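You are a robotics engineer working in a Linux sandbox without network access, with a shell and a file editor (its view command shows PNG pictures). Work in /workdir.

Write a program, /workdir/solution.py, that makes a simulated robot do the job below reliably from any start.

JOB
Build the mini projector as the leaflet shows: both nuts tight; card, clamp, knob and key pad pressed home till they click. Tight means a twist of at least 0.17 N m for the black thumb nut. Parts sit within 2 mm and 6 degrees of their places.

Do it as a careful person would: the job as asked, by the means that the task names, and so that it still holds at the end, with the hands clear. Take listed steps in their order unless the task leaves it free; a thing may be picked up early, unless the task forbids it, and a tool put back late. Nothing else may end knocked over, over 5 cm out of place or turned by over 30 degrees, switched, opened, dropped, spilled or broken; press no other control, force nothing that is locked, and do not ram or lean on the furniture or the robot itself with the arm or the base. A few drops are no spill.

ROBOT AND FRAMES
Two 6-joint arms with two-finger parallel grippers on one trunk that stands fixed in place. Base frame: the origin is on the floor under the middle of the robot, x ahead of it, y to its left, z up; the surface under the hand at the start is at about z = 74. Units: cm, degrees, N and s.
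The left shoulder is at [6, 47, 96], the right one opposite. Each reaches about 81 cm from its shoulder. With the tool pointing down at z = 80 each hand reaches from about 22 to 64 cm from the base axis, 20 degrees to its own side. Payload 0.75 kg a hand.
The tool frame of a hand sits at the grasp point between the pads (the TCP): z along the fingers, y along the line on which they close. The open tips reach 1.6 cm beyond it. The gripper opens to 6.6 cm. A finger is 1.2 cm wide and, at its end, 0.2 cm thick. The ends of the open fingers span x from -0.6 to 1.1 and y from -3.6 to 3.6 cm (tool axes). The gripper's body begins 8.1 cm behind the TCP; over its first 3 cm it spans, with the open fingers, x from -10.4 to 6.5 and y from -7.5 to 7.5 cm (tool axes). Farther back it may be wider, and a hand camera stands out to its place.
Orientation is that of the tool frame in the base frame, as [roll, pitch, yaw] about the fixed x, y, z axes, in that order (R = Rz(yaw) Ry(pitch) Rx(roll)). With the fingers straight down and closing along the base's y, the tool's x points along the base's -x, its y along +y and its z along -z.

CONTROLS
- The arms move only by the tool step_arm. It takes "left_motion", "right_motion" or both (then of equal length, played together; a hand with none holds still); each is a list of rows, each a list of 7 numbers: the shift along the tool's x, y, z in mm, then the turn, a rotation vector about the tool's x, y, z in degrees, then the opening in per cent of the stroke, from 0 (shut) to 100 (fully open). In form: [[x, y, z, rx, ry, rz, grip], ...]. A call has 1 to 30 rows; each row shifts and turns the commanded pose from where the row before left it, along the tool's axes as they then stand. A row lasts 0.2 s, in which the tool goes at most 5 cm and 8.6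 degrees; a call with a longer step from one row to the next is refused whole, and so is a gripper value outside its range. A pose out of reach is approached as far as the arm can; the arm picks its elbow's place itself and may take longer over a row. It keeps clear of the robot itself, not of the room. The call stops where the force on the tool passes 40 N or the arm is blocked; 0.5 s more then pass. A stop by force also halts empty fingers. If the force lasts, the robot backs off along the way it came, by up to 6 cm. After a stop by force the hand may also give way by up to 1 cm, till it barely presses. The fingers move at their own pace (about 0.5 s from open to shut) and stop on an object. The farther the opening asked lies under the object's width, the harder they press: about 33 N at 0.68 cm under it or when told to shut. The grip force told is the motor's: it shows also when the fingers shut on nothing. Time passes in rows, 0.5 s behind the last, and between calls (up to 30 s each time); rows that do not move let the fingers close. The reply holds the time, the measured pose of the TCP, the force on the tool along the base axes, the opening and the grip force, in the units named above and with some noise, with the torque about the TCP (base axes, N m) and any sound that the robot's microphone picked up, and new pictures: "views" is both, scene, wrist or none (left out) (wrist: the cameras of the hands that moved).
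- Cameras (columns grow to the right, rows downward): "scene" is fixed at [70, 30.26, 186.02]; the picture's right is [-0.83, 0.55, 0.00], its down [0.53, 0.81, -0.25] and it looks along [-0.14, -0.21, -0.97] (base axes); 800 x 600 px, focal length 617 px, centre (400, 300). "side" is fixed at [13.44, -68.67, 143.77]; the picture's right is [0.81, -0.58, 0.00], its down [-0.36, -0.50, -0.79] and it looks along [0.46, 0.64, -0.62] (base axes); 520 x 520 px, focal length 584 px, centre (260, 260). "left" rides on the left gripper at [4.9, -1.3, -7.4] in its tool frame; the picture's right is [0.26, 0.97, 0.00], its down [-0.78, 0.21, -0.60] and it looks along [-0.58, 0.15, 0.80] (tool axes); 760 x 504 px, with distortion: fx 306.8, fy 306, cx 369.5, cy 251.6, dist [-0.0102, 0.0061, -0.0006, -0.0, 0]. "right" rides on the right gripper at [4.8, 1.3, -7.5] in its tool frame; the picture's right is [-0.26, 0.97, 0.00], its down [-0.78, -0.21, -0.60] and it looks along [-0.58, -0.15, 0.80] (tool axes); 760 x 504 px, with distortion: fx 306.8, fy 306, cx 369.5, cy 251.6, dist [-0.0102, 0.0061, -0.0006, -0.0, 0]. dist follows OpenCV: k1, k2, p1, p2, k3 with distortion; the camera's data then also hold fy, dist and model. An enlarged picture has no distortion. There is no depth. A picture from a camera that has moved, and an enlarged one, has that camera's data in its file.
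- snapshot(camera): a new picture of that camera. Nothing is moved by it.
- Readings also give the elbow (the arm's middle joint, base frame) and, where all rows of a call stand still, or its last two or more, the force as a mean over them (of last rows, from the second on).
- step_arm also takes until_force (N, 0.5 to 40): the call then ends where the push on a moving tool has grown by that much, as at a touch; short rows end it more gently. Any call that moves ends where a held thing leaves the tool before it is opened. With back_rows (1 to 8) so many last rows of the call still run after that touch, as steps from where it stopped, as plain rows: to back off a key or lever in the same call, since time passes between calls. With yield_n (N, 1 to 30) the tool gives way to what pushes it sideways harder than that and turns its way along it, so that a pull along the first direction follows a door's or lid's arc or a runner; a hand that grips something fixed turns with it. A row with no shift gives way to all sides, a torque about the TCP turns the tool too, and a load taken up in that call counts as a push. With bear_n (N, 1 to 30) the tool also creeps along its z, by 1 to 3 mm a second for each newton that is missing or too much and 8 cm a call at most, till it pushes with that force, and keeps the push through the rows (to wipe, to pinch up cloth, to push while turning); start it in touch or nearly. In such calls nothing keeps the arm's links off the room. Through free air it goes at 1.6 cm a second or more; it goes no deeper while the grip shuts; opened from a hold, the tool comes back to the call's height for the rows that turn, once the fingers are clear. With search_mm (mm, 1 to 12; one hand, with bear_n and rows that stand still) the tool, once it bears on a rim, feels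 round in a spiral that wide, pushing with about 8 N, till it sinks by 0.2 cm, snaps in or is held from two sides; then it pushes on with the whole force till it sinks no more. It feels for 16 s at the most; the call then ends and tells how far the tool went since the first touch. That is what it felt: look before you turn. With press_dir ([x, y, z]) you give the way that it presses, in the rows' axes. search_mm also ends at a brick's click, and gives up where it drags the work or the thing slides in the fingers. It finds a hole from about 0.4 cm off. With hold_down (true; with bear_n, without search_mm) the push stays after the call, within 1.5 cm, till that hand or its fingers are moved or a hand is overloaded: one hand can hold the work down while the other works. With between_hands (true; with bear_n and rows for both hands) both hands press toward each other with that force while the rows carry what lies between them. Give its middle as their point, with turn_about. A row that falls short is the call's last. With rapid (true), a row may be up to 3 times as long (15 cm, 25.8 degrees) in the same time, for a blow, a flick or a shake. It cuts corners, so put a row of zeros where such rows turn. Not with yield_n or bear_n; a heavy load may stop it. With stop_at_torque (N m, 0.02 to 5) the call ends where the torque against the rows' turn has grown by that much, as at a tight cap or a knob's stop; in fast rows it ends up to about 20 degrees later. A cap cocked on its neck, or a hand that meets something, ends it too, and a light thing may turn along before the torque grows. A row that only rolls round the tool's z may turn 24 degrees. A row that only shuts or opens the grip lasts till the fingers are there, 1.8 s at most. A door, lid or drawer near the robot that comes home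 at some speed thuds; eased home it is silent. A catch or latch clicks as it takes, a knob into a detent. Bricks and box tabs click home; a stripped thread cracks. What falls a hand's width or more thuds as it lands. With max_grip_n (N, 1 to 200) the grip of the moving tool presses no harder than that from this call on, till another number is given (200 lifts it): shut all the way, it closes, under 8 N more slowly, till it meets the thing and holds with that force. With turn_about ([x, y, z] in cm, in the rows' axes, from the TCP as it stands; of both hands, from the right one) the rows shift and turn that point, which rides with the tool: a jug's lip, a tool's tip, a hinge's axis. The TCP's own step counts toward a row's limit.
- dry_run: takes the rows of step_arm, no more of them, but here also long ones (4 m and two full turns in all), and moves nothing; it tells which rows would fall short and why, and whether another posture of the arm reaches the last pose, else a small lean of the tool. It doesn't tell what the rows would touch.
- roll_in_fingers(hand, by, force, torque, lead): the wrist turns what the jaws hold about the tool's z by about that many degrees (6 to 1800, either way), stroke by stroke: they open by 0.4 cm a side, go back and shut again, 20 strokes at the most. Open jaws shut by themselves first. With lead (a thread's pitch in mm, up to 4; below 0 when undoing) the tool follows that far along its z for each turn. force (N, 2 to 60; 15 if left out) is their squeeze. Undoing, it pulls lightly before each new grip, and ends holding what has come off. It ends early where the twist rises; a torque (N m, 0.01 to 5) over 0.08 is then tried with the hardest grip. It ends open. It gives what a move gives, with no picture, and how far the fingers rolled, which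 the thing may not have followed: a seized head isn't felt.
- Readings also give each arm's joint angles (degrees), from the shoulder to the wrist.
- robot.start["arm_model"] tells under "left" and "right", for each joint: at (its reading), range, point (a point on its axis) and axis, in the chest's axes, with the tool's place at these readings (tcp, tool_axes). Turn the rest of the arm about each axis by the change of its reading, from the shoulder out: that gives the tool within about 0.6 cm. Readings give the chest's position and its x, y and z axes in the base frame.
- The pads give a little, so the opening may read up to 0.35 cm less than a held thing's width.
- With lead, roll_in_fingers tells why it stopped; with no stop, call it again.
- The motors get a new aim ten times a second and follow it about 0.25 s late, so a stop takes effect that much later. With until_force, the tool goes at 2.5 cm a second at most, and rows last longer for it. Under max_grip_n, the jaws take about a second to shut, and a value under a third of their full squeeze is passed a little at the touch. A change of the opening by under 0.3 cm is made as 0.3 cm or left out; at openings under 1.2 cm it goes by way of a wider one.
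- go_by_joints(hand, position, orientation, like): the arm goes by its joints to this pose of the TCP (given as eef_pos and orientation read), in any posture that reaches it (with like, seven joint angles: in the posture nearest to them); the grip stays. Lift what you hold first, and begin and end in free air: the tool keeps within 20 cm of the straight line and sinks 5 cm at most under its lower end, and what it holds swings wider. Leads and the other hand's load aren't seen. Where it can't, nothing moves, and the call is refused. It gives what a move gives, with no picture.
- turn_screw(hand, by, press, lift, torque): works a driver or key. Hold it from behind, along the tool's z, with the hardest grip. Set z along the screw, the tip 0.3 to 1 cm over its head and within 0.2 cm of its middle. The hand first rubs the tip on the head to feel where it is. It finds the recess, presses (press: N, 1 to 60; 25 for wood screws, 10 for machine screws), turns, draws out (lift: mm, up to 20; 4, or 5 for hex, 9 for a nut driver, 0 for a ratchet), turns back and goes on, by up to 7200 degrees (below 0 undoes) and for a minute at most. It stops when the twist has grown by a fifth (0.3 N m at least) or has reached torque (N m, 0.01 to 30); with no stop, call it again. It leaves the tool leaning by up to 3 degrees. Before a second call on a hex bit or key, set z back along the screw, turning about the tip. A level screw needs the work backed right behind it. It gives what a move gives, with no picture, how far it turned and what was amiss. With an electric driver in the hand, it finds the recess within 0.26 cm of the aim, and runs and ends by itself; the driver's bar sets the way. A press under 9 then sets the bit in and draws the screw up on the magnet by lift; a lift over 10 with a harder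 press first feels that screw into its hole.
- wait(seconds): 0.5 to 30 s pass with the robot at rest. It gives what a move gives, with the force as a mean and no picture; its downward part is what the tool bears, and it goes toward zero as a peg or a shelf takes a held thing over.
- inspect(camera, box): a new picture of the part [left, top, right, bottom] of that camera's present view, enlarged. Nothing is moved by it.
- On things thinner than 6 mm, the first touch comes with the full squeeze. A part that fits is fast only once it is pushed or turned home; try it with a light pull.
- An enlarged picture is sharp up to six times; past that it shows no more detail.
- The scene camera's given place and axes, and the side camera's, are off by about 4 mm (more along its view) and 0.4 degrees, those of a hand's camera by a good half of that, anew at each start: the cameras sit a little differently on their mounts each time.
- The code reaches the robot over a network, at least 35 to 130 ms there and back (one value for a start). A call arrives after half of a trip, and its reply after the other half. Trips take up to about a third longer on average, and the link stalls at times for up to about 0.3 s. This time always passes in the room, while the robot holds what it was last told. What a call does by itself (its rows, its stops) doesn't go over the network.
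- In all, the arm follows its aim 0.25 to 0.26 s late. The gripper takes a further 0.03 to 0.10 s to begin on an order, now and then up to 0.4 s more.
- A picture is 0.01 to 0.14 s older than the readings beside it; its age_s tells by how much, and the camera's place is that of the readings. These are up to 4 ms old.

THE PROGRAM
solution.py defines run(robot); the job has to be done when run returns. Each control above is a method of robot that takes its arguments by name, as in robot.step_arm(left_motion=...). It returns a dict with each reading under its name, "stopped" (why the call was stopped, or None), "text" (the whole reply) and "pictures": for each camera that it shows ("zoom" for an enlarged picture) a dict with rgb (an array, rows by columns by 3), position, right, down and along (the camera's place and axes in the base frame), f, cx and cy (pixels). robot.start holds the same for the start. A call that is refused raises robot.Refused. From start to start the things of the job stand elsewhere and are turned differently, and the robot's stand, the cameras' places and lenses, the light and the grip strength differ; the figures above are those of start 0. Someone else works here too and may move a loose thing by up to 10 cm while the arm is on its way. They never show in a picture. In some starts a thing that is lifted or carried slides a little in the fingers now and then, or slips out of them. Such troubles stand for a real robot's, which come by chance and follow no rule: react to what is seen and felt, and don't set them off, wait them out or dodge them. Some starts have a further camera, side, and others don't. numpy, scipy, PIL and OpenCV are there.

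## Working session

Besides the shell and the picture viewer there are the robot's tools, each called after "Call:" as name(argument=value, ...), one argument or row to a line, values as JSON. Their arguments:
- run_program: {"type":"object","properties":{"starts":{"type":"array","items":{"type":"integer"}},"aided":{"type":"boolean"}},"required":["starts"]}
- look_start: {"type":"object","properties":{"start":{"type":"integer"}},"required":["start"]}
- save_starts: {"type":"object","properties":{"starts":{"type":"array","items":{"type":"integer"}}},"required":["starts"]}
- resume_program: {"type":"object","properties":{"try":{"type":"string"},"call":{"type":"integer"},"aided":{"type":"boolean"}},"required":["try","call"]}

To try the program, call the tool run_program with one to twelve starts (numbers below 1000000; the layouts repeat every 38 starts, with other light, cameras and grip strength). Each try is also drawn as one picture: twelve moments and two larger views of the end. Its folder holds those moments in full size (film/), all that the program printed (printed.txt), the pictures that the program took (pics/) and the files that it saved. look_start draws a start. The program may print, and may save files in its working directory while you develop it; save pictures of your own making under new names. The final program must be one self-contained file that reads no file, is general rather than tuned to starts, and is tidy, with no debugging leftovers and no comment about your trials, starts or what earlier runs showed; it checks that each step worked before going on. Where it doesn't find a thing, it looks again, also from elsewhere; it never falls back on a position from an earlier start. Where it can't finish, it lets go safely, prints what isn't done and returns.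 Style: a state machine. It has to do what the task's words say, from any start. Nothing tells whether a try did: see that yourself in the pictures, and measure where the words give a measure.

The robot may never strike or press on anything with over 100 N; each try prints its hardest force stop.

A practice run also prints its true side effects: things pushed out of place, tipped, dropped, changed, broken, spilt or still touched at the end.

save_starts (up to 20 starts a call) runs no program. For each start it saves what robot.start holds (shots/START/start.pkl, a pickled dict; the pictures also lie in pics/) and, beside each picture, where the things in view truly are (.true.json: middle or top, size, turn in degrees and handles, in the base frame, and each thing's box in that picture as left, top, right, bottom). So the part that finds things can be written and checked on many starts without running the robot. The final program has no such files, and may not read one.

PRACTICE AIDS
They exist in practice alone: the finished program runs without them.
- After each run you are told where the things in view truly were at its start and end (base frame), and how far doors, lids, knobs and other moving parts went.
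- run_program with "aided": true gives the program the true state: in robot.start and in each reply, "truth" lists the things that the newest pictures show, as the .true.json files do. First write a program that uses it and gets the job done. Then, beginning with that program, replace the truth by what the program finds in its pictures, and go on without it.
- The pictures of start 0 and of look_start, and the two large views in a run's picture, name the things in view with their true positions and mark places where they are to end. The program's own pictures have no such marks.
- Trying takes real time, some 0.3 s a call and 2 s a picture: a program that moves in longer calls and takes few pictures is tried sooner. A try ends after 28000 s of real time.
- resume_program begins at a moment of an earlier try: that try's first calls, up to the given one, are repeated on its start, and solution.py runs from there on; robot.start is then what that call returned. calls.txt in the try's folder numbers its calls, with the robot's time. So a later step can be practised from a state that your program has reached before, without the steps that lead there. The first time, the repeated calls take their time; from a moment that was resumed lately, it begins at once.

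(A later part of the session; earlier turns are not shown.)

```bash
cd /workdir; sed -E 's/-?0\.0[012]/./g' runs/019_start5/log.txt
```

```text
J3 +2.0 n1 dq[. 0.22 1.02 0.18 -0.26 -0.65] lag[0.16 0.72 0.25 -0.18 0.36 .] w[. 0.04 . . 0.06 .]
J3 +0.3 n1 dq[0.03 0.04 0.16 -0.18 0.03 .] lag[0.12 0.64 0.39 . 0.27 0.03] w[. . 0.06 . -0.05 .]
J3 +0.3 n1 dq[-0.03 -0.03 0.26 -0.07 . .] lag[0.15 0.68 0.37 0.05 0.33 0.03] w[0.03 . 0.07 -0.11 -0.04 0.07]
J3 +0.3 n3 dq[. 0.06 0.27 0.16 -0.05 -0.06] lag[0.11 0.63 0.33 . 0.41 .] w[. -0.03 0.08 . -0.06 .]
J3 -2.0 n1 dq[-0.03 0.31 -2.19 0.07 1.06 -0.05] lag[0.15 0.35 0.45 -0.07 -0.56 0.07] w[. 0.08 -0.18 . 0.10 .]
J3 -0.3 n1 dq[. . -0.16 0.07 -0.07 .] lag[0.14 0.25 0.49 -0.14 -0.59 0.08] w[. -0.06 0.08 . -0.12 .]
J3 -0.3 n1 dq[0.03 0.13 -0.30 . -0.53 0.03] lag[0.09 0.18 0.41 -0.11 0.07 0.03] w[. -0.03 0.08 . -0.14 .]
J3 -0.3 n3 dq[. -0.03 0.05 0.03 0.18 .] lag[0.10 0.25 . -0.13 0.04 0.04] w[. . -0.06 . 0.04 .]
J5 +2.0 n1 dq[-0.03 -0.05 0.07 -0.05 1.61 .] lag[0.12 0.27 -0.03 -0.09 0.38 0.05] w[. 0.03 -0.06 -0.09 0.15 0.04]
J5 +0.3 n1 dq[. . -0.03 . 0.53 0.03] lag[0.09 0.24 0.06 . . .] w[. . -0.03 . 0.03 .]
J5 +0.3 n1 dq[. . . 0.05 0.31 -0.03] lag[0.09 0.22 0.12 -0.03 -0.04 .] w[. -0.05 0.06 . . .]
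J5 +0.3 n3 dq[0.05 . -0.05 -0.10 0.05 0.08] lag[0.05 0.25 0.10 0.07 0.22 -0.07] w[-0.04 . . 0.10 . -0.07]
J5 -2.0 n1 dq[. . -0.08 -0.04 -1.45 0.03] lag[0.08 0.25 0.17 . -0.29 -0.03] w[. 0.04 -0.12 -0.03 -0.12 .]
J5 -0.3 n1 dq[. 0.06 -0.28 0.07 . .] lag[0.07 0.15 0.57 . -0.47 .] w[. . -0.06 . 0.04 .]
J5 -0.3 n1 dq[. -0.03 0.05 0.04 -0.43 .] lag[0.06 0.15 0.58 -0.06 -0.37 .] w[. . -0.03 . . .]
J5 -0.3 n3 dq[. . . . -0.72 .] lag[0.07 0.12 0.62 -0.05 0.04 .] w[. . 0.03 . . .]
J6 +2.0 n1 dq[. . 0.03 -0.03 -0.03 1.72] lag[0.06 0.13 0.55 . 0.09 0.26] w[. . 0.06 . -0.04 .]
J6 +0.3 n1 dq[. 0.05 -0.06 . 0.11 .] lag[0.06 0.10 0.55 -0.03 . 0.58] w[. . 0.06 . -0.04 .]
J6 +0.3 n1 dq[. 0.06 -0.04 . 0.08 0.19] lag[0.07 0.07 0.54 -0.05 -0.04 0.68] w[. . 0.03 . -0.03 .]
J6 +0.3 n3 dq[. -0.03 . 0.03 0.20 0.67] lag[0.09 0.10 0.48 -0.08 -0.21 0.32] w[0.03 . . -0.10 . 0.07]
J6 -2.0 n1 dq[. . . -0.13 -0.17 -1.24] lag[0.04 0.10 0.48 0.15 -0.05 -0.51] w[. . . . 0.08 -0.22]
J6 -0.3 n1 dq[. -0.03 0.05 . . .] lag[0.05 0.13 0.42 0.13 -0.11 -0.59] w[. . . . . .]
J6 -0.3 n1 dq[. -0.05 0.63 0.08 -0.80 -0.71] lag[0.04 0.16 -0.22 0.05 0.71 -0.18] w[. . . . . .]
J6 -0.3 n3 dq[. . 0.03 . 0.70 -0.11] lag[0.04 0.18 -0.24 0.03 . -0.37] w[. . -0.06 . 0.05 .]
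J2 +2.0 n1 dq[. 1.47 -0.09 0.10 -0.18 -0.16] lag[0.06 0.72 -0.10 -0.07 0.12 -0.21] w[. 0.04 0.04 . -0.07 .]
J2 +0.3 n1 dq[0.04 0.03 -0.06 -0.04 -0.17 -0.05] lag[. 0.95 -0.08 -0.04 0.36 -0.16] w[. . . . . .]
J2 +0.3 n1 dq[-0.05 0.46 . -0.09 0.29 .] lag[0.07 0.78 -0.06 0.05 0.08 -0.14] w[0.04 0.04 -0.07 -0.10 0.04 0.08]
J2 +0.3 n3 dq[. 0.56 -0.11 0.12 0.24 -0.04] lag[0.03 0.48 0.12 0.04 -0.21 -0.18] w[. -0.04 0.07 . -0.13 .]
J2 -2.0 n1 dq[. -0.57 -0.18 0.09 0.03 -0.04] lag[0.04 -0.92 0.24 -0.04 -0.09 -0.15] w[. . . . 0.04 .]
J2 -0.3 n1 dq[. -0.39 -0.05 0.05 0.13 .] lag[0.05 -0.81 0.31 -0.09 -0.26 -0.12] w[-0.04 -0.17 0.11 0.07 -0.16 -0.06]
J2 -0.3 n1 dq[0.04 -0.25 0.06 -0.26 -0.07 0.03] lag[0.05 -0.69 0.15 0.10 -0.04 -0.09] w[. . -0.04 . 0.05 .]
J2 -0.3 n3 dq[. -0.40 0.03 0.09 -0.35 .] lag[0.05 -0.58 0.17 . 0.26 -0.06] w[. -0.03 0.04 . . .]
J4 +2.0 n1 dq[. -0.06 0.03 1.67 0.27 -0.06] lag[0.03 -0.49 0.09 0.33 . .] w[. . -0.03 0.11 0.03 0.05]
J4 +0.3 n1 dq[-0.06 0.05 -0.08 0.39 -0.23 -0.10] lag[0.10 -0.52 0.20 0.14 0.20 0.05] w[. . . . 0.03 .]
J4 +0.3 n1 dq[0.03 -0.09 0.13 0.54 -0.03 0.04] lag[0.05 -0.42 0.10 -0.11 0.20 .] w[. . . . 0.03 .]
J4 +0.3 n3 dq[. . . . 0.10 .] lag[0.06 -0.39 0.09 0.17 0.06 .] w[. -0.03 . . . .]
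J4 -2.0 n1 dq[. . . -1.61 0.06 -0.04] lag[0.04 -0.37 0.10 -0.20 . .] w[-0.03 . -0.03 . . .]
J4 -0.3 n1 dq[. -0.07 0.08 -0.14 -0.19 0.05] lag[0.06 -0.30 0.04 -0.36 0.15 .] w[. 0.04 -0.11 -0.19 0.20 .]
J4 -0.3 n1 dq[0.03 -0.03 . -0.44 . 0.09] lag[. -0.31 0.15 . -0.04 -0.07] w[-0.04 0.07 -0.11 -0.03 -0.15 -0.03]
J4 -0.3 n3 dq[. -0.08 0.09 -0.12 -0.10 -0.08] lag[0.07 -0.30 0.17 -0.17 0.21 0.03] w[. . . -0.21 0.03 .]
J1 +2.0 n1 dq[1.79 0.03 -0.05 0.12 0.71 -0.05] lag[0.27 -0.33 0.22 -0.07 -0.54 0.10] w[0.04 -0.08 0.08 . -0.10 0.04]
J1 +0.3 n1 dq[0.11 . -0.06 . -0.04 .] lag[0.42 -0.25 0.20 -0.04 -0.40 0.04] w[. . -0.04 . 0.04 .]
J1 +0.3 n1 dq[0.28 . -0.03 -0.11 0.04 .] lag[0.44 -0.26 0.27 0.07 -0.48 .] w[0.12 -0.03 . . -0.10 0.03]
J1 +0.3 n3 dq[0.29 -0.04 0.03 -0.03 -0.19 .] lag[0.33 -0.19 0.22 0.12 -0.20 .] w[. . . . . .]
J1 -2.0 n1 dq[-1.28 . -0.06 -0.03 -0.15 -0.06] lag[-0.41 -0.20 0.29 0.15 -0.07 0.03] w[-0.08 -0.03 -0.10 0.12 0.21 .]
J1 -0.3 n1 dq[-0.35 0.03 -0.05 . . 0.05] lag[-0.29 -0.20 0.44 0.03 -0.30 .] w[. . -0.06 . 0.04 .]
J1 -0.3 n1 dq[-0.23 . 0.04 0.11 -0.03 -0.07] lag[-0.36 -0.20 0.46 -0.08 -0.30 0.07] w[. -0.04 0.03 . -0.09 .]
J1 -0.3 n3 dq[-0.36 -0.03 . 0.11 . -0.10] lag[-0.27 -0.12 0.43 -0.17 -0.23 0.18] w[-0.06 . . . . 0.04]
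dev stop
```

```bash
cd /workdir; ls; wc -l src/*.py dev/*.py
```

```text
build.sh
data
dev
pics
runs
shots
solution.py
src
start0
     4 src/05_note.py
   168 src/10_geom.py
   108 src/20_shape.py
   272 src/30_parts.py
   273 src/40_vision.py
    73 src/45_match.py
    83 src/50_belief.py
   153 src/55_arm.py
   247 src/60_sight.py
   250 src/70_plan.py
   393 src/80_job.py
    36 dev/ba.py
    26 dev/cal1.py
    38 dev/cal2.py
    28 dev/cal3.py
    30 dev/cal4.py
    11 dev/camfix.py
    35 dev/collect1.py
    39 dev/collect2.py
    38 dev/collect3.py
    24 dev/collect4.py
    20 dev/ctl.py
    29 dev/dbg.py
    30 dev/ds.py
    48 dev/exp1.py
    28 dev/exp2.py
    19 dev/fake.py
    10 dev/hooks.py
     3 dev/lib.py
    38 dev/m_ch2.py
    56 dev/m_chassis.py
    37 dev/m_finger.py
    11 dev/m_finger2.py
    73 dev/m_parts.py
    23 dev/m_room.py
    97 dev/notes.py
     9 dev/sh.py
    42 dev/simple.py
    12 dev/t_diag.py
    48 dev/t_plan.py
    29 dev/t_survey.py
     7 dev/truth.py
    14 dev/vw.py
  3012 total
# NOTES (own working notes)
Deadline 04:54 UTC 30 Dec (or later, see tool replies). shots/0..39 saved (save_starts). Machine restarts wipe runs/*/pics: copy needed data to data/
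```

```bash
cd /workdir; cat src/10_geom.py src/20_shape.py src/30_parts.py
```

```text
import collections
import functools
import itertools
import math

import cv2
import numpy as np
from scipy.spatial import ConvexHull
from scipy.spatial.transform import Rotation

TABLE = 74.0
HANDS = ("left", "right")
UP = np.array([0.0, 0.0, 1.0])
DEG = math.pi / 180


# ---------------------------------------------------------------- rigid poses (4 x 4, cm)

def shift(x=0.0, y=0.0, z=0.0):
    T = np.eye(4)
    T[:3, 3] = x, y, z
    return T


def turn(axis, degrees):
    """Rotation about the x (0), y (1) or z (2) axis."""
    c, s = math.cos(degrees * DEG), math.sin(degrees * DEG)
    i, j = (axis + 1) % 3, (axis + 2) % 3
    T = np.eye(4)
    T[i, i] = T[j, j] = c
    T[i, j], T[j, i] = -s, s
    return T


def inv(T):
    out = np.eye(4)
    out[:3, :3] = T[:3, :3].T
    out[:3, 3] = -T[:3, :3].T @ T[:3, 3]
    return out


def apply(T, points):
    return np.asarray(points) @ T[:3, :3].T + T[:3, 3]


def from_twist(v):
    """Pose from a shift (cm) and a rotation vector (radians)."""
    T = np.eye(4)
    T[:3, :3] = cv2.Rodrigues(np.asarray(v[3:6], float))[0]
    T[:3, 3] = v[:3]
    return T


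def to_twist(T):
    return np.r_[T[:3, 3], Rotation.from_matrix(T[:3, :3]).as_rotvec()]


def adjoint(T):
    """Carries a twist from the frame's own axes and origin to those of its parent."""
    A = np.kron(np.eye(2), T[:3, :3])
    A[:3, 3:] = np.cross(T[:3, 3], T[:3, :3].T).T
    return A


def blend(A, B, t):
    return A @ from_twist(t * to_twist(inv(A) @ B))


def gap(A, B):
    """Distance (cm) and angle (degrees) between two poses."""
    cos = (np.trace(A[:3, :3].T @ B[:3, :3]) - 1) / 2
    return float(np.linalg.norm(A[:3, 3] - B[:3, 3])), math.acos(min(1.0, max(-1.0, cos))) / DEG


def unit(v):
    v = np.asarray(v, float)
    return v / np.maximum(np.linalg.norm(v, axis=-1, keepdims=True), 1e-12)


def wrap(degrees):
    return (degrees + 180.0) % 360.0 - 180.0


def heading(T, axis=0):
    return math.atan2(T[1, axis], T[0, axis]) / DEG


def raised(T, height):
    return shift(z=height) @ T


def tool_down(x, y, z, yaw=0.0, lean=0.0):
    """Tool pose with the fingers down; at yaw 0 the camera side faces the robot."""
    return shift(x, y, z) @ turn(2, yaw) @ turn(1, 180 - lean)


# ---------------------------------------------------------------- arm kinematics

MIRROR = {"left": -1.0, "right": 1.0}
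SHOULDER = {"left": np.array([6.0, 47.0, 96.0]), "right": np.array([6.0, -47.0, 96.0])}
ELBOW_AHEAD, ELBOW_UP, FOREARM, HAND_LENGTH = 5.955, 30.0, 30.0, 19.97
UPPER_ARM = math.hypot(ELBOW_AHEAD, ELBOW_UP)
JOINT_LOW = np.array([-120.0, -98.0, 25.0, -100.0, 14.0, -168.0])
JOINT_HIGH = np.array([120.0, 69.3, 172.0, 100.0, 120.0, 168.0])
LINK_MASSES = ((1, 1.3, (2, 0, 15)), (2, 1.1, (15, 0, 0)), (4, 0.4, (2, 0, 0)), (5, 0.7, (8, 0, 1.5)))


def link_frames(hand, q):
    """Frames at the six joints (degrees) and, last, the tool frame."""
    s = MIRROR[hand]
    waist = shift(*SHOULDER[hand]) @ turn(2, s * q[0])
    upper = waist @ turn(1, q[1])
    elbow = upper @ shift(ELBOW_AHEAD, 0, ELBOW_UP) @ turn(1, q[2] - 90)
    fore = elbow @ shift(FOREARM) @ turn(0, s * q[3])
    wrist = fore @ turn(1, q[4])
    palm = wrist @ turn(0, s * q[5])
    return [waist, upper, elbow, fore, wrist, palm, palm @ shift(HAND_LENGTH) @ turn(1, 90)]


def forward(hand, q):
    return link_frames(hand, q)[-1]


def jacobian(hand, q):
    """Tool motion (cm and radians, base axes) for a radian of each joint."""
    frames = link_frames(hand, q)
    s = MIRROR[hand]
    axes = np.array([F[:3, k] * sign for F, k, sign in zip(frames, (2, 1, 1, 0, 1, 0), (s, 1, 1, s, 1, s))])
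    levers = frames[-1][:3, 3] - np.array([F[:3, 3] for F in frames[:6]])
    return np.vstack([np.cross(axes, levers).T, axes.T])


def inverse(hand, T):
    """Joint angles for tool poses (... x 4 x 4), elbow up and wrist bent down; NaN out of reach."""
    s = MIRROR[hand]
    w = T[..., :3, 3] - HAND_LENGTH * T[..., :3, 2] - SHOULDER[hand]
    level, span = np.hypot(w[..., 0], w[..., 1]), np.linalg.norm(w, axis=-1)
    span = np.where((span < UPPER_ARM + FOREARM) & (level > 4), span, np.nan)
    bearing, crank = np.arctan2(w[..., 1], w[..., 0]), math.atan2(ELBOW_AHEAD, ELBOW_UP)
    elbow = np.arccos((span ** 2 - UPPER_ARM ** 2 - FOREARM ** 2) / (2 * UPPER_ARM * FOREARM)) + crank
    lift = np.arccos((span ** 2 + UPPER_ARM ** 2 - FOREARM ** 2) / (2 * UPPER_ARM * span))
    shoulder = math.pi / 2 - np.arctan2(w[..., 2], level) - lift - crank
    cb, sb, cp, sp = np.cos(bearing), np.sin(bearing), np.sin(shoulder + elbow), -np.cos(shoulder + elbow)
    along = np.einsum("...i,...ij->...j", np.stack([cb * cp, sb * cp, -sp], -1), T[..., :3, :3])
    x, y, z = T[..., 0, 2], T[..., 1, 2], T[..., 2, 2]
    twist = np.arctan2(cb * y - sb * x, -(cb * x + sb * y) * sp - cp * z)
    pitch, roll = np.arccos(np.clip(along[..., 2], -1, 1)), np.arctan2(along[..., 1], -along[..., 0])
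    return np.stack([s * bearing, shoulder, elbow, s * twist, pitch, s * roll], -1) / DEG


def strain(hand, T):
    """How awkward tool poses are for an arm: about 0 when at ease, infinite where it cannot go."""
    q = inverse(hand, T)
    allowed = ((q > JOINT_LOW) & (q < JOINT_HIGH)).all(-1)
    stretch, twist, roll = (np.maximum(v, 0) for v in (66 - q[..., 2], abs(q[..., 3]) - 40, abs(q[..., 5]) - 130))
    lean = np.arccos(np.clip(-T[..., 2, 2], -1, 1)) / DEG
    return np.where(allowed, (stretch / 24) ** 3 + (twist / 50) ** 2 + (roll / 50) ** 2 + (lean / 35) ** 2
                    + np.maximum(q[..., 1] - 65, 0) / 2, np.inf)


def gravity_torques(hand, q):
    """Torque (N m) that the arm's own weight puts on each joint."""
    frames, axes = link_frames(hand, q), jacobian(hand, q)[3:].T
    torques = np.zeros(6)
    for link, mass, centre in LINK_MASSES:
        levers = apply(frames[link], centre) - np.array([F[:3, 3] for F in frames[:link + 1]])
        torques[:link + 1] += (axes[:link + 1] * np.cross(levers, -0.0981 * mass * UP)).sum(1)
    return torques


# ---------------------------------------------------------------- solid models

class Solid:
    """A convex body of one colour. A ghost hides what is behind it but offers no edges."""

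    def __init__(self, points, colour, ghost=False):
        self.points = np.asarray(points, float)
        self.colour = np.asarray(colour, float)
        self.ghost = ghost

    def moved(self, T):
        return Solid(apply(T, self.points), self.colour, self.ghost)


def box(x, y, z, colour, ghost=False):
    """A box from its extents: each a (low, high) pair or a half width."""
    spans = [s if np.ndim(s) else (-s, s) for s in (x, y, z)]
    return Solid(list(itertools.product(*spans)), colour, ghost)


def lathe(profile, colour, x=0.0, y=0.0, sides=20, ghost=False):
    """An upright round body from (radius, height) pairs."""
    angles = (np.arange(sides) + 0.5) * 2 * math.pi / sides
    grow = 2 / (1 + math.cos(math.pi / sides))
    return Solid([(x + r * grow * math.cos(a), y + r * grow * math.sin(a), z) for r, z in profile for a in angles],
                 colour, ghost)


def disc(radius, z, colour, x=0.0, y=0.0, sides=20, ghost=False):
    return lathe([(radius, z[0]), (radius, z[1])], colour, x, y, sides, ghost)


def wall(inner, thick, span, z, lead, colour):
    """A wall facing -x at x = inner, with its upper inner edge bevelled by lead = (width, depth)."""
    outline = [(inner, z[0]), (inner + thick, z[0]), (inner + thick, z[1]), (inner + lead[0], z[1]),
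               (inner, z[1] - lead[1])]
    return Solid([(x, y, h) for x, h in outline for y in span], colour)


def pocket(T, half_x, half_y, thick, z, lead, colour):
    """Four bevelled walls round a rectangular seat."""
    ends = wall(half_y, thick, (-half_x - thick, half_x + thick), z, lead, colour)
    sides = wall(half_x, thick, (-half_y, half_y), z, lead, colour)
    return [(ends if angle % 180 else sides).moved(T @ turn(2, angle)) for angle in (0, 90, 180, 270)]


def hull_faces(points):
    """Face planes of a convex hull, and its edges as (vertex, vertex, face, face)."""
    hull = ConvexHull(points)
    _, first, face_of = np.unique(np.round(hull.equations * 2e3), axis=0, return_index=True, return_inverse=True)
    face_of = face_of.ravel()
    edges = []
    for k, (corners, others) in enumerate(zip(hull.simplices, hull.neighbors)):
        for j, other in enumerate(others):
            if other > k and face_of[other] != face_of[k]:
                edges.append((corners[j - 1], corners[j - 2], face_of[k], face_of[other]))
    return hull.equations[first], np.array(edges)


class Shape:
    """Convex solids joined into one rigid model, with points sampled along its edges."""

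    def __init__(self, solids, spacing=0.12):
        self.solids = solids
        planes, colours, edges, wire, self.face_start, self.vertex_start = [], [], [], [], [0], [0]
        for solid in solids:
            faces, links = hull_faces(solid.points)
            wire += [np.linspace(a, b, 2 + int(np.linalg.norm(b - a) / (4 * spacing))) for a, b in solid.points[links[:, :2]]]
            if not solid.ghost:
                edges.append(links + np.repeat([self.vertex_start[-1], self.face_start[-1]], 2))
            planes.append(faces)
            colours.append(np.tile(solid.colour, (len(faces), 1)))
            self.face_start.append(self.face_start[-1] + len(faces))
            self.vertex_start.append(self.vertex_start[-1] + len(solid.points))
        self.planes, self.colours = np.vstack(planes), np.vstack(colours)
        self.vertices = np.vstack([s.points for s in solids])
        self.wire = np.unique(np.vstack(wire).round(2), axis=0)
        self.low, self.high = self.vertices.min(0), self.vertices.max(0)
        self.centre = (self.low + self.high) / 2
        self.radius = float(np.linalg.norm(self.vertices - self.centre, axis=1).max())
        edges = np.vstack(edges) if edges else np.zeros((0, 4), int)
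        lengths = np.linalg.norm(self.vertices[edges[:, 1]] - self.vertices[edges[:, 0]], axis=1)
        counts = np.round(lengths / spacing).astype(int)
        self.links = np.repeat(edges, counts, axis=0)
        self.along = np.concatenate([(np.arange(n) + 0.5) / n for n in counts] + [[]])[:, None]
        a, b = self.vertices[self.links[:, 0]], self.vertices[self.links[:, 1]]
        self.samples, self.tangents = a + self.along * (b - a), unit(b - a)
        self.normals = self.planes[self.links[:, 2:], :3]
        self.smooth = (self.normals[:, 0] * self.normals[:, 1]).sum(1) > 0.88

    def distance(self, points, far):
        """The least distance of these points from the shape, below zero inside it, and far at the most."""
        points = points[((points > self.low - far) & (points < self.high + far)).all(1)]
        if not len(points):
            return far
        return min(far, float(np.maximum.reduceat(self.planes[:, :3] @ points.T + self.planes[:, 3:], self.face_start[:-1]).min()))


def clearance(shape, pose, items, far=1.0):
    """How close a posed shape comes to the (shape, pose) items."""
    centre = apply(pose, shape.centre)
    for other, place in items:
        if np.linalg.norm(apply(place, other.centre) - centre) < shape.radius + other.radius + far:
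            T = inv(place) @ pose
            far = min(far, other.distance(apply(T, shape.wire), max(far, 0)), shape.distance(apply(inv(T), other.wire), max(far, 0)))
    return far


# ---------------------------------------------------------------- the kit, measured in cm

CLOTH = (70, 105, 135)
GREY, DARK, STEEL, WHITE = (105, 105, 108), (42, 42, 44), (165, 165, 165), (210, 210, 205)
PINK, YELLOW = (190, 115, 125), (220, 185, 48)
FLOOR, LEAD = 0.4, (0.12, 0.12)
POSTS = ((8.3, 5.0), (-8.3, -5.0))
LID = 4.7
TIP, TIP_MIDDLE, FULL_OPENING = 1.6, 0.36, 6.6


def plate_guides(T, slots, half):
    """Two grooved uprights that take plates at these places along x."""
    solids = []
    for side in (T, T @ turn(2, 180)):
        solids.append(wall(half, 0.315, (slots[0] - 0.7, slots[-1] + 0.7), (FLOOR, 2.0), LEAD, GREY).moved(side @ turn(2, 90)))
        for x, s in itertools.product(slots, (1, -1)):
            rib = wall(0.385, 0.315, sorted((s * (half - 0.5), s * half)), (FLOOR, 2.0), LEAD, GREY)
            solids.append(rib.moved(side @ shift(x) @ turn(2, 90 - 90 * s)))
    return solids


def saddle(T, z, colour):
    """A bar with two horns that holds the lens barrel; z gives its foot, its top and the horns' top."""
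    horn = Solid([(x, s * y, h) for x, y, h in ((1.535, 0.3, z[0]), (1.93, 0.3, z[0]), (1.93, 0.3, z[2]),
                                                (1.535, 0.3, z[2] - 0.2), (1.7, 0.3, z[2])) for s in (1, -1)], colour)
    return [box(1.535, 0.3, z[:2], colour).moved(T), horn.moved(T), horn.moved(T @ turn(2, 180))]


def posts():
    solids = []
    for x, y in POSTS:
        solids += [disc(0.43, (FLOOR, 5.6), GREY, x, y, 16), lathe([(0.3, 5.6), (0.3, 6.98), (0.2, 7.1)], STEEL, x, y, 14)]
    return solids


def chassis():
    solids = [box(9.1, 5.8, (0, FLOOR), (88, 88, 90))]
    for T in (np.eye(4), turn(2, 180)):
        solids += [box(9.5, (5.83, 6.2), (0, 1.2), GREY).moved(T), box((9.13, 9.5), 5.83, (0, 1.2), GREY).moved(T)]
    for x, y, half_x, half_y, top in ((-7.7, 2.4, 1.035, 2.535, 1.38), (-4.74, 2.4, 1.335, 2.535, 1.08),
                                      (3.7, -2.1, 0.335, 0.635, 1.29), (7.9, -2.1, 0.335, 0.635, 1.29),
                                      (1.3, -3.5, 1.135, 1.535, 1.08), (-6.6, -3.3, 0.635, 2.035, 1.58)):
        solids += pocket(shift(x, y), half_x, half_y, 0.275, (FLOOR, top), LEAD, GREY)
    solids += plate_guides(shift(-0.3, 2.4), (-2.1, -0.7, 0.7, 2.1), 2.535)
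    solids += plate_guides(shift(5.8, 2.4) @ turn(2, 45), (0,), 2.835)
    for y in (-3.475, -4.715):
        solids += saddle(shift(5.8, y), (FLOOR, 1.5, 2.95), GREY)
    for x, y in ((-4.8, -4.9), (-1.0, -2.6)):
        solids += [disc(0.45, (FLOOR, 0.88), GREY, x, y, 16), lathe([(0.2, 0.88), (0.2, 1.53), (0.11, 1.68)], GREY, x, y, 10)]
    solids += [disc(0.3, (FLOOR, 0.88), GREY, x, y, 14) for x, y in ((-4.8, -2.1), (-1.0, -4.9))]
    return solids + posts()


def lamp():
    metal = (165, 168, 175)
    solids = [box(1, 2.5, (0, 0.35), metal), box((0.52, 0.9), 2.49, (0.35, 4.4), metal),
              box((0.52, 0.9), 1.19, (4.4, 4.41), YELLOW), box((0.9, 0.95), 1.0, (1.33, 3.33), WHITE),
              box((0.9, 0.98), 0.6, (1.73, 2.93), YELLOW), box((-0.85, 0.52), 2.38, (0.35, 3.6), (55, 57, 62), True)]
    return solids + [box((-1, 0.52), 0.1, (0.35, 4.4), metal).moved(shift(0, 0.597 * i)) for i in range(-4, 5)]


def funnel():
    horn = [(x, s * y, 2.35 + t * z) for x, y, z in ((0.81, 2.22, 1.79), (-1.3, 0.91, 0.92)) for s in (1, -1) for t in (1, -1)]
    return [box(1.3, 2.5, (0, 0.27), DARK), box((0.81, 1.28), 2.48, (0.27, 4.4), DARK), Solid(horn, (190, 195, 200)),
            box((1.28, 1.29), 2.02, (0.63, 4.07), WHITE)]


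def board():
    solids = [box(2.4, 1.9, (0, 0.21), (40, 105, 55)), box(1.0, (-1.5, 0.1), (0.21, 2.0), (190, 190, 192))]
    solids += pocket(shift(-0.4, 1.1), 1.125, 0.325, 0.26, (0.21, 0.93), LEAD, (200, 195, 175))
    chips = (((-2.05, -1.35), (-0.7, 0.1)), ((1.3, 2.1), (-1.3, -0.5)), ((1.4, 2.0), (-0.16, 0.08)))
    return solids + [box(x, y, (0.21, 0.29), DARK) for x, y in chips]


def speaker():
    return [box(1.1, 1.5, (0, 2.2), DARK), disc(0.97, (2.2, 2.21), (195, 195, 190), sides=24)]


def tile(half_x, half_y, height, radius, colour):
    """An upright slab with rounded corners."""
    arc = [(half_y - radius + radius * math.cos(a), height / 2 - radius + radius * math.sin(a)) for a in np.radians((0, 45, 90))]
    return Solid([(s * half_x, t * y, height / 2 + u * z) for y, z in arc
                  for s, t, u in itertools.product((1, -1), repeat=3)], colour)


def card():
    return [box(1.1, 0.3, (0, 2.6), (175, 42, 42)), box(0.75, 0.305, (0.9, 2.1), (135, 120, 130), True)]


def plate(rim, pane, half=2.5):
    return [tile(0.35, half, 4.4, 0.2, rim), box(0.355, half - 0.5, (0.55, 3.85), pane, True)]


def fan():
    return [tile(0.6, 2.0, 4.0, 0.3, (52, 52, 52))]


def lens():
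    black, glass = (52, 52, 54), (85, 80, 150)
    rings = ((1.5, (-1.8, 3.1), black), (1.77, (0.38, 0.83), (175, 140, 50)), (1.75, (-3.1, -1.8), black),
             (1.2, (3.1, 3.11), glass), (1.25, (-3.11, -3.1), glass))
    return [disc(r, span, colour, sides=32).moved(shift(z=1.75) @ turn(0, -90)) for r, span, colour in rings]


def clamp():
    return [box(2.4, 0.6, (4.2, 4.8), YELLOW)] + [box(x, 0.6, (0, 4.2), YELLOW) for x in ((1.8, 2.4), (-2.4, -1.8))]


def cover():
    black = (50, 50, 52)
    solids = [box(9.5, 6.2, (0, LID), WHITE), box(3.55, 0.64, (6.1, 6.9), black)]
    solids += [box(x, 0.64, (LID, 6.1), black) for x in ((2.64, 3.55), (-3.55, -2.64))]
    solids += pocket(shift(-3.0, 3.9), 1.94, 0.945, 0.245, (LID, LID + 0.47), LEAD, black)
    solids += [disc(0.33, (LID, LID + 0.005), DARK, x, y, 14) for x, y in POSTS]
    return solids + [lathe([(0.3, LID), (0.3, LID + 0.8), (0.2, LID + 0.9)], STEEL, 5.8, -3.4, 14)]


def nut():
    return [disc(1.1, (0.4, 1.2), DARK, sides=28), disc(0.75, (0, 0.4), DARK, sides=20),
            disc(0.33, (1.2, 1.205), (15, 15, 17), sides=16)]


def keypad():
    return [box(1.87, 0.89, (0, 1.47), (120, 120, 122))] + [disc(0.42, (1.47, 1.53), DARK, x, 0, 16) for x in (-1.16, 0, 1.16)]


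def knob():
    return [lathe([(1.36, 0), (1.36, 1.27), (1.23, 1.4)], (60, 135, 130), sides=28)]


def rack():
    solids = [box(12.2, 4.0, (0, 0.6), PINK)]
    for x, half_x, half_y in ((-10, 0.35, 2.5), (-6, 0.35, 2.5), (-2, 0.35, 2.8), (2, 0.35, 2.5), (6, 0.35, 2.5), (10, 0.6, 2)):
        solids += pocket(shift(x), half_x + 0.07, half_y + 0.07, 0.4, (0.6, 1.88), LEAD, PINK)
    return solids


def card_stand():
    return [box(2.4, 1.8, (0, 0.5), PINK)] + pocket(np.eye(4), 1.17, 0.38, 0.4, (0.5, 1.28), LEAD, PINK)


def cradle():
    return [box(2.8, 3.0, (0, 0.39), PINK)] + [s for y in (-1.41, 1.19) for s in saddle(shift(0, y), (0.39, 0.92, 1.94), PINK)]


def leaflet():
    return [box((0, 0.15), 21.6, (0, 28), (205, 200, 190)).moved(turn(1, 31))]


def platform():
    return [box((-20, 18.2), 61.5, (TABLE + 1, 84.3), (60, 60, 62), True)] + [
        disc(7.5, (84.3, 102), DARK, 6, y, 8, True) for y in (47, -47)]


def fingers(opening, sweep=0.0):
    """The two fingers in the tool frame, with the room they sweep while opening farther."""
    def section(side, z, x, outer):
        return [(a, side * (opening / 2 + b), z) for a in x for b in (0.09 * (TIP - z), outer + sweep / 2)]

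    solids = []
    for side in (1, -1):
        waist = section(side, -2.0, (-1.373, 1.565), 1.737)
        root = section(side, -5.0, (-2.8, 2.3), 2.65) + section(side, -7.5, (-2.0, 2.05), 2.65)
        bulge = disc(1.0, sorted((side * (opening / 2 + 0.55), side * (opening / 2 + 2.65))), DARK, sides=12, ghost=True)
        solids += [Solid(section(side, TIP, (-0.143, 0.855), 0.109) + waist, DARK), Solid(waist + root, DARK, True),
                   bulge.moved(shift(1.93, 0, -4.85) @ turn(0, -90))]
    return solids


PALM = Shape([box(*spans, DARK, True) for spans in (((-2.2, 3.0), 7.6, (-10, -7.6)), ((3.0, 7.0), 3.5, (-10, -6.6)),
                                                    ((-10.4, -2), 4.0, (-13.5, -8.1)), (4, 4, (-23, -10)))], 0.25)
UPPER_LINK = Shape([box((-4, 9), 5, (-4, 34), DARK, True)], 0.5)
FORE_LINK = Shape([box((-3, 33), 4.5, 4, DARK, True)], 0.5)
PLATFORM = Shape(platform(), 0.4)


@functools.lru_cache(maxsize=None)
def jaws(opening, sweep=0.0):
    return Shape(fingers(opening, sweep))


# ---------------------------------------------------------------- the catalogue

HALF_TURN = (np.eye(4), turn(2, 180))
ROUND = tuple(turn(2, angle) for angle in range(0, 360, 30))
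SIDES = (np.eye(4), turn(0, 90), turn(0, -90), turn(1, 90), turn(1, -90), turn(0, 180))


class Kind:
    """A sort of thing. Twins are the turns that leave it the same, pinches are (closing axis, middle, width, cost),
    usual counts the sides it is met lying on, and sites are the (kind, pose) places of a holder."""

    def __init__(self, solids, twins=(np.eye(4),), pinches=(), usual=1, sites=(), spacing=0.12):
        self.shape, self.twins, self.pinches, self.usual, self.sites = Shape(solids, spacing), twins, pinches, usual, sites
        self.large, self.rests = self.shape.radius > 8, []
        for side in SIDES[:1] if self.large or sites else SIDES:
            if not any(np.allclose((side @ twin)[2, :3], rest[2, :3]) for twin in twins for rest in self.rests):
                centre, lowest = apply(side, self.shape.centre), apply(side, self.shape.vertices)[:, 2].min()
                self.rests.append(shift(-centre[0], -centre[1], TABLE - lowest) @ side)


def plate_kind(rim, pane, half=2.5):
    return Kind(plate(rim, pane, half), HALF_TURN, [(1, (0, 0, 3.4), 2 * half, 0), (0, (0, 0, 3.7), 0.7, 0.6),
                                                    (1, (0, 0, 2.2), 2 * half, 1.0), (2, (0, 0, 2.2), 4.4, 1.5)])


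def block_pinches(x, y, z, height):
    return [(0, (0, 0, height), x, 0), (1, (0, 0, height), y, 0), (2, (0, 0, z / 2), z, 1.0)]


KINDS = {
    "leaflet": Kind(leaflet(), spacing=0.4),
    "cover": Kind(cover(), pinches=[(1, (0, 0, 6.2), 1.28, 0)]),
    "chassis": Kind(chassis(), pinches=[(1, (-0.3, -0.04, 1.15), 0.815, 0), (0, (-0.3, -0.25, 1.35), 5.6, 0.8)]),
    "rack": Kind(rack(), sites=[(name, shift(x, 0, 0.6)) for name, x in (
        ("blue plate", -10), ("white plate", -6), ("mirror", -2), ("orange plate", 2), ("white plate", 6))]),
    "stand": Kind(card_stand(), HALF_TURN, sites=[("card", shift(z=0.5))]),
    "cradle": Kind(cradle(), sites=[("lens", shift(z=0.67))]),
    "board": Kind(board(), pinches=[(0, (0, -0.7, 1.0), 2.0, 0), (1, (0, -0.7, 1.3), 1.6, 0.3), (0, (0, -0.7, 0.2), 4.8, 1.5),
                                    (2, (0, -0.7, 1.0), 2.0, 1.5), (0, (-0.4, 1.2, 0.75), 2.77, 1.5)]),
    "speaker": Kind(speaker(), HALF_TURN, block_pinches(2.2, 3.0, 2.2, 1.3)),
    "card": Kind(card(), HALF_TURN, [(0, (0, 0, 1.8), 2.2, 0), (1, (0, 0, 1.8), 0.6, 0.3), (2, (0, 0, 1.3), 2.6, 1.0)]),
    "funnel": Kind(funnel(), pinches=[(1, (1.0, 0, 3.2), 4.96, 0), (0, (0, 0, 2.5), 2.59, 0.8), (2, (1.0, 0, 2.2), 4.4, 1.5)]),
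    "lamp": Kind(lamp(), pinches=[(1, (0, 0, 3.3), 4.98, 0), (0, (-0.05, 0, 3.6), 1.9, 0.4), (2, (0, 0, 2.2), 4.4, 1.5)]),
    "orange plate": plate_kind((225, 130, 50), (115, 115, 105)),
    "white plate": plate_kind((215, 212, 205), (150, 140, 145)),
    "blue plate": plate_kind((55, 85, 175), (65, 45, 55)),
    "mirror": plate_kind((65, 150, 80), (160, 130, 135), 2.8),
    "fan": Kind(fan(), HALF_TURN, [(1, (0, 0, 3.0), 4.0, 0), (0, (0, 0, 3.3), 1.2, 0.5), (2, (0, 0, 2.0), 4.0, 1.0)]),
    "lens": Kind(lens(), [shift(z=1.75) @ turn(1, angle) @ shift(z=-1.75) for angle in range(0, 360, 90)],
                 [(0, (0, -1.0, 1.45), 3.0, 0), (0, (0, 1.9, 1.45), 3.0, 0.6), (0, (0, 2.7, 1.5), 3.0, 1.5), (0, (0, -2.6, 1.5), 3.5, 1.2)]),
    "clamp": Kind(clamp(), HALF_TURN, [(0, (0, 0, 3.9), 4.8, 0), (1, (0, 0, 4.35), 1.2, 0.4), (2, (0, 0, 4.5), 0.6, 0.8),
                                       (0, (0, 0, 1.0), 4.8, 2.0)] + [
        (0, (x, 0, z), 0.6, 1.5) for x in (2.1, -2.1) for z in (0.8, 2.8)], usual=2),
    "nut": Kind(nut(), ROUND, [(0, (0, 0, 0.7), 2.2, 0), (2, (0.7, 0, 0.8), 0.8, 1.5)]),
    "keypad": Kind(keypad(), HALF_TURN, block_pinches(3.74, 1.78, 1.5, 0.75)),
    "knob": Kind(knob(), ROUND, [(0, (0, 0, 0.6), 2.72, 0), (2, (0, 0, 0.7), 1.4, 1.5)]),
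}
PAIRS = ("white plate", "nut")


Step = collections.namedtuple("Step", "name host seat depth finish")


def step(name, x, y, z, depth, finish=None, yaw=0, host="chassis"):
    """A part's seat in its host's frame, and how far it slides down its guides."""
    return Step(name, host, shift(x, y, z) @ turn(2, yaw), depth, finish)


LEAFLET_STEPS = (
    step("board", -2.9, -3.5, 0.88, 0.8),
    step("speaker", 1.3, -3.5, FLOOR, 0.68),
    step("card", -0.4, 1.1, 0.21, 0.72, "click", host="board"),
    step("funnel", -4.74, 2.4, FLOOR, 0.68),
    step("lamp", -7.7, 2.4, FLOOR, 0.98),
    step("orange plate", -1.0, 2.4, FLOOR, 1.6),
    step("white plate", -2.4, 2.4, FLOOR, 1.6),
    step("white plate", 1.8, 2.4, FLOOR, 1.6),
    step("blue plate", 0.4, 2.4, FLOOR, 1.6),
    step("fan", -6.6, -3.3, FLOOR, 1.18),
    step("mirror", 5.8, 2.4, FLOOR, 1.6, yaw=45),
    step("lens", 5.8, -4.7, 1.25, 1.3),
    step("clamp", 5.8, -2.1, FLOOR, 0.89, "click"),
    step("cover", 0, 0, 1.2, 1.5),
    step("nut", *POSTS[0], LID, 1.2, "screw", host="cover"),
    step("nut", *POSTS[1], LID, 1.2, "screw", host="cover"),
    step("keypad", -3.0, 3.9, LID, 0.47, "click", host="cover"),
    step("knob", 5.8, -3.4, LID, 0.9, "click", host="cover"),
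)
```

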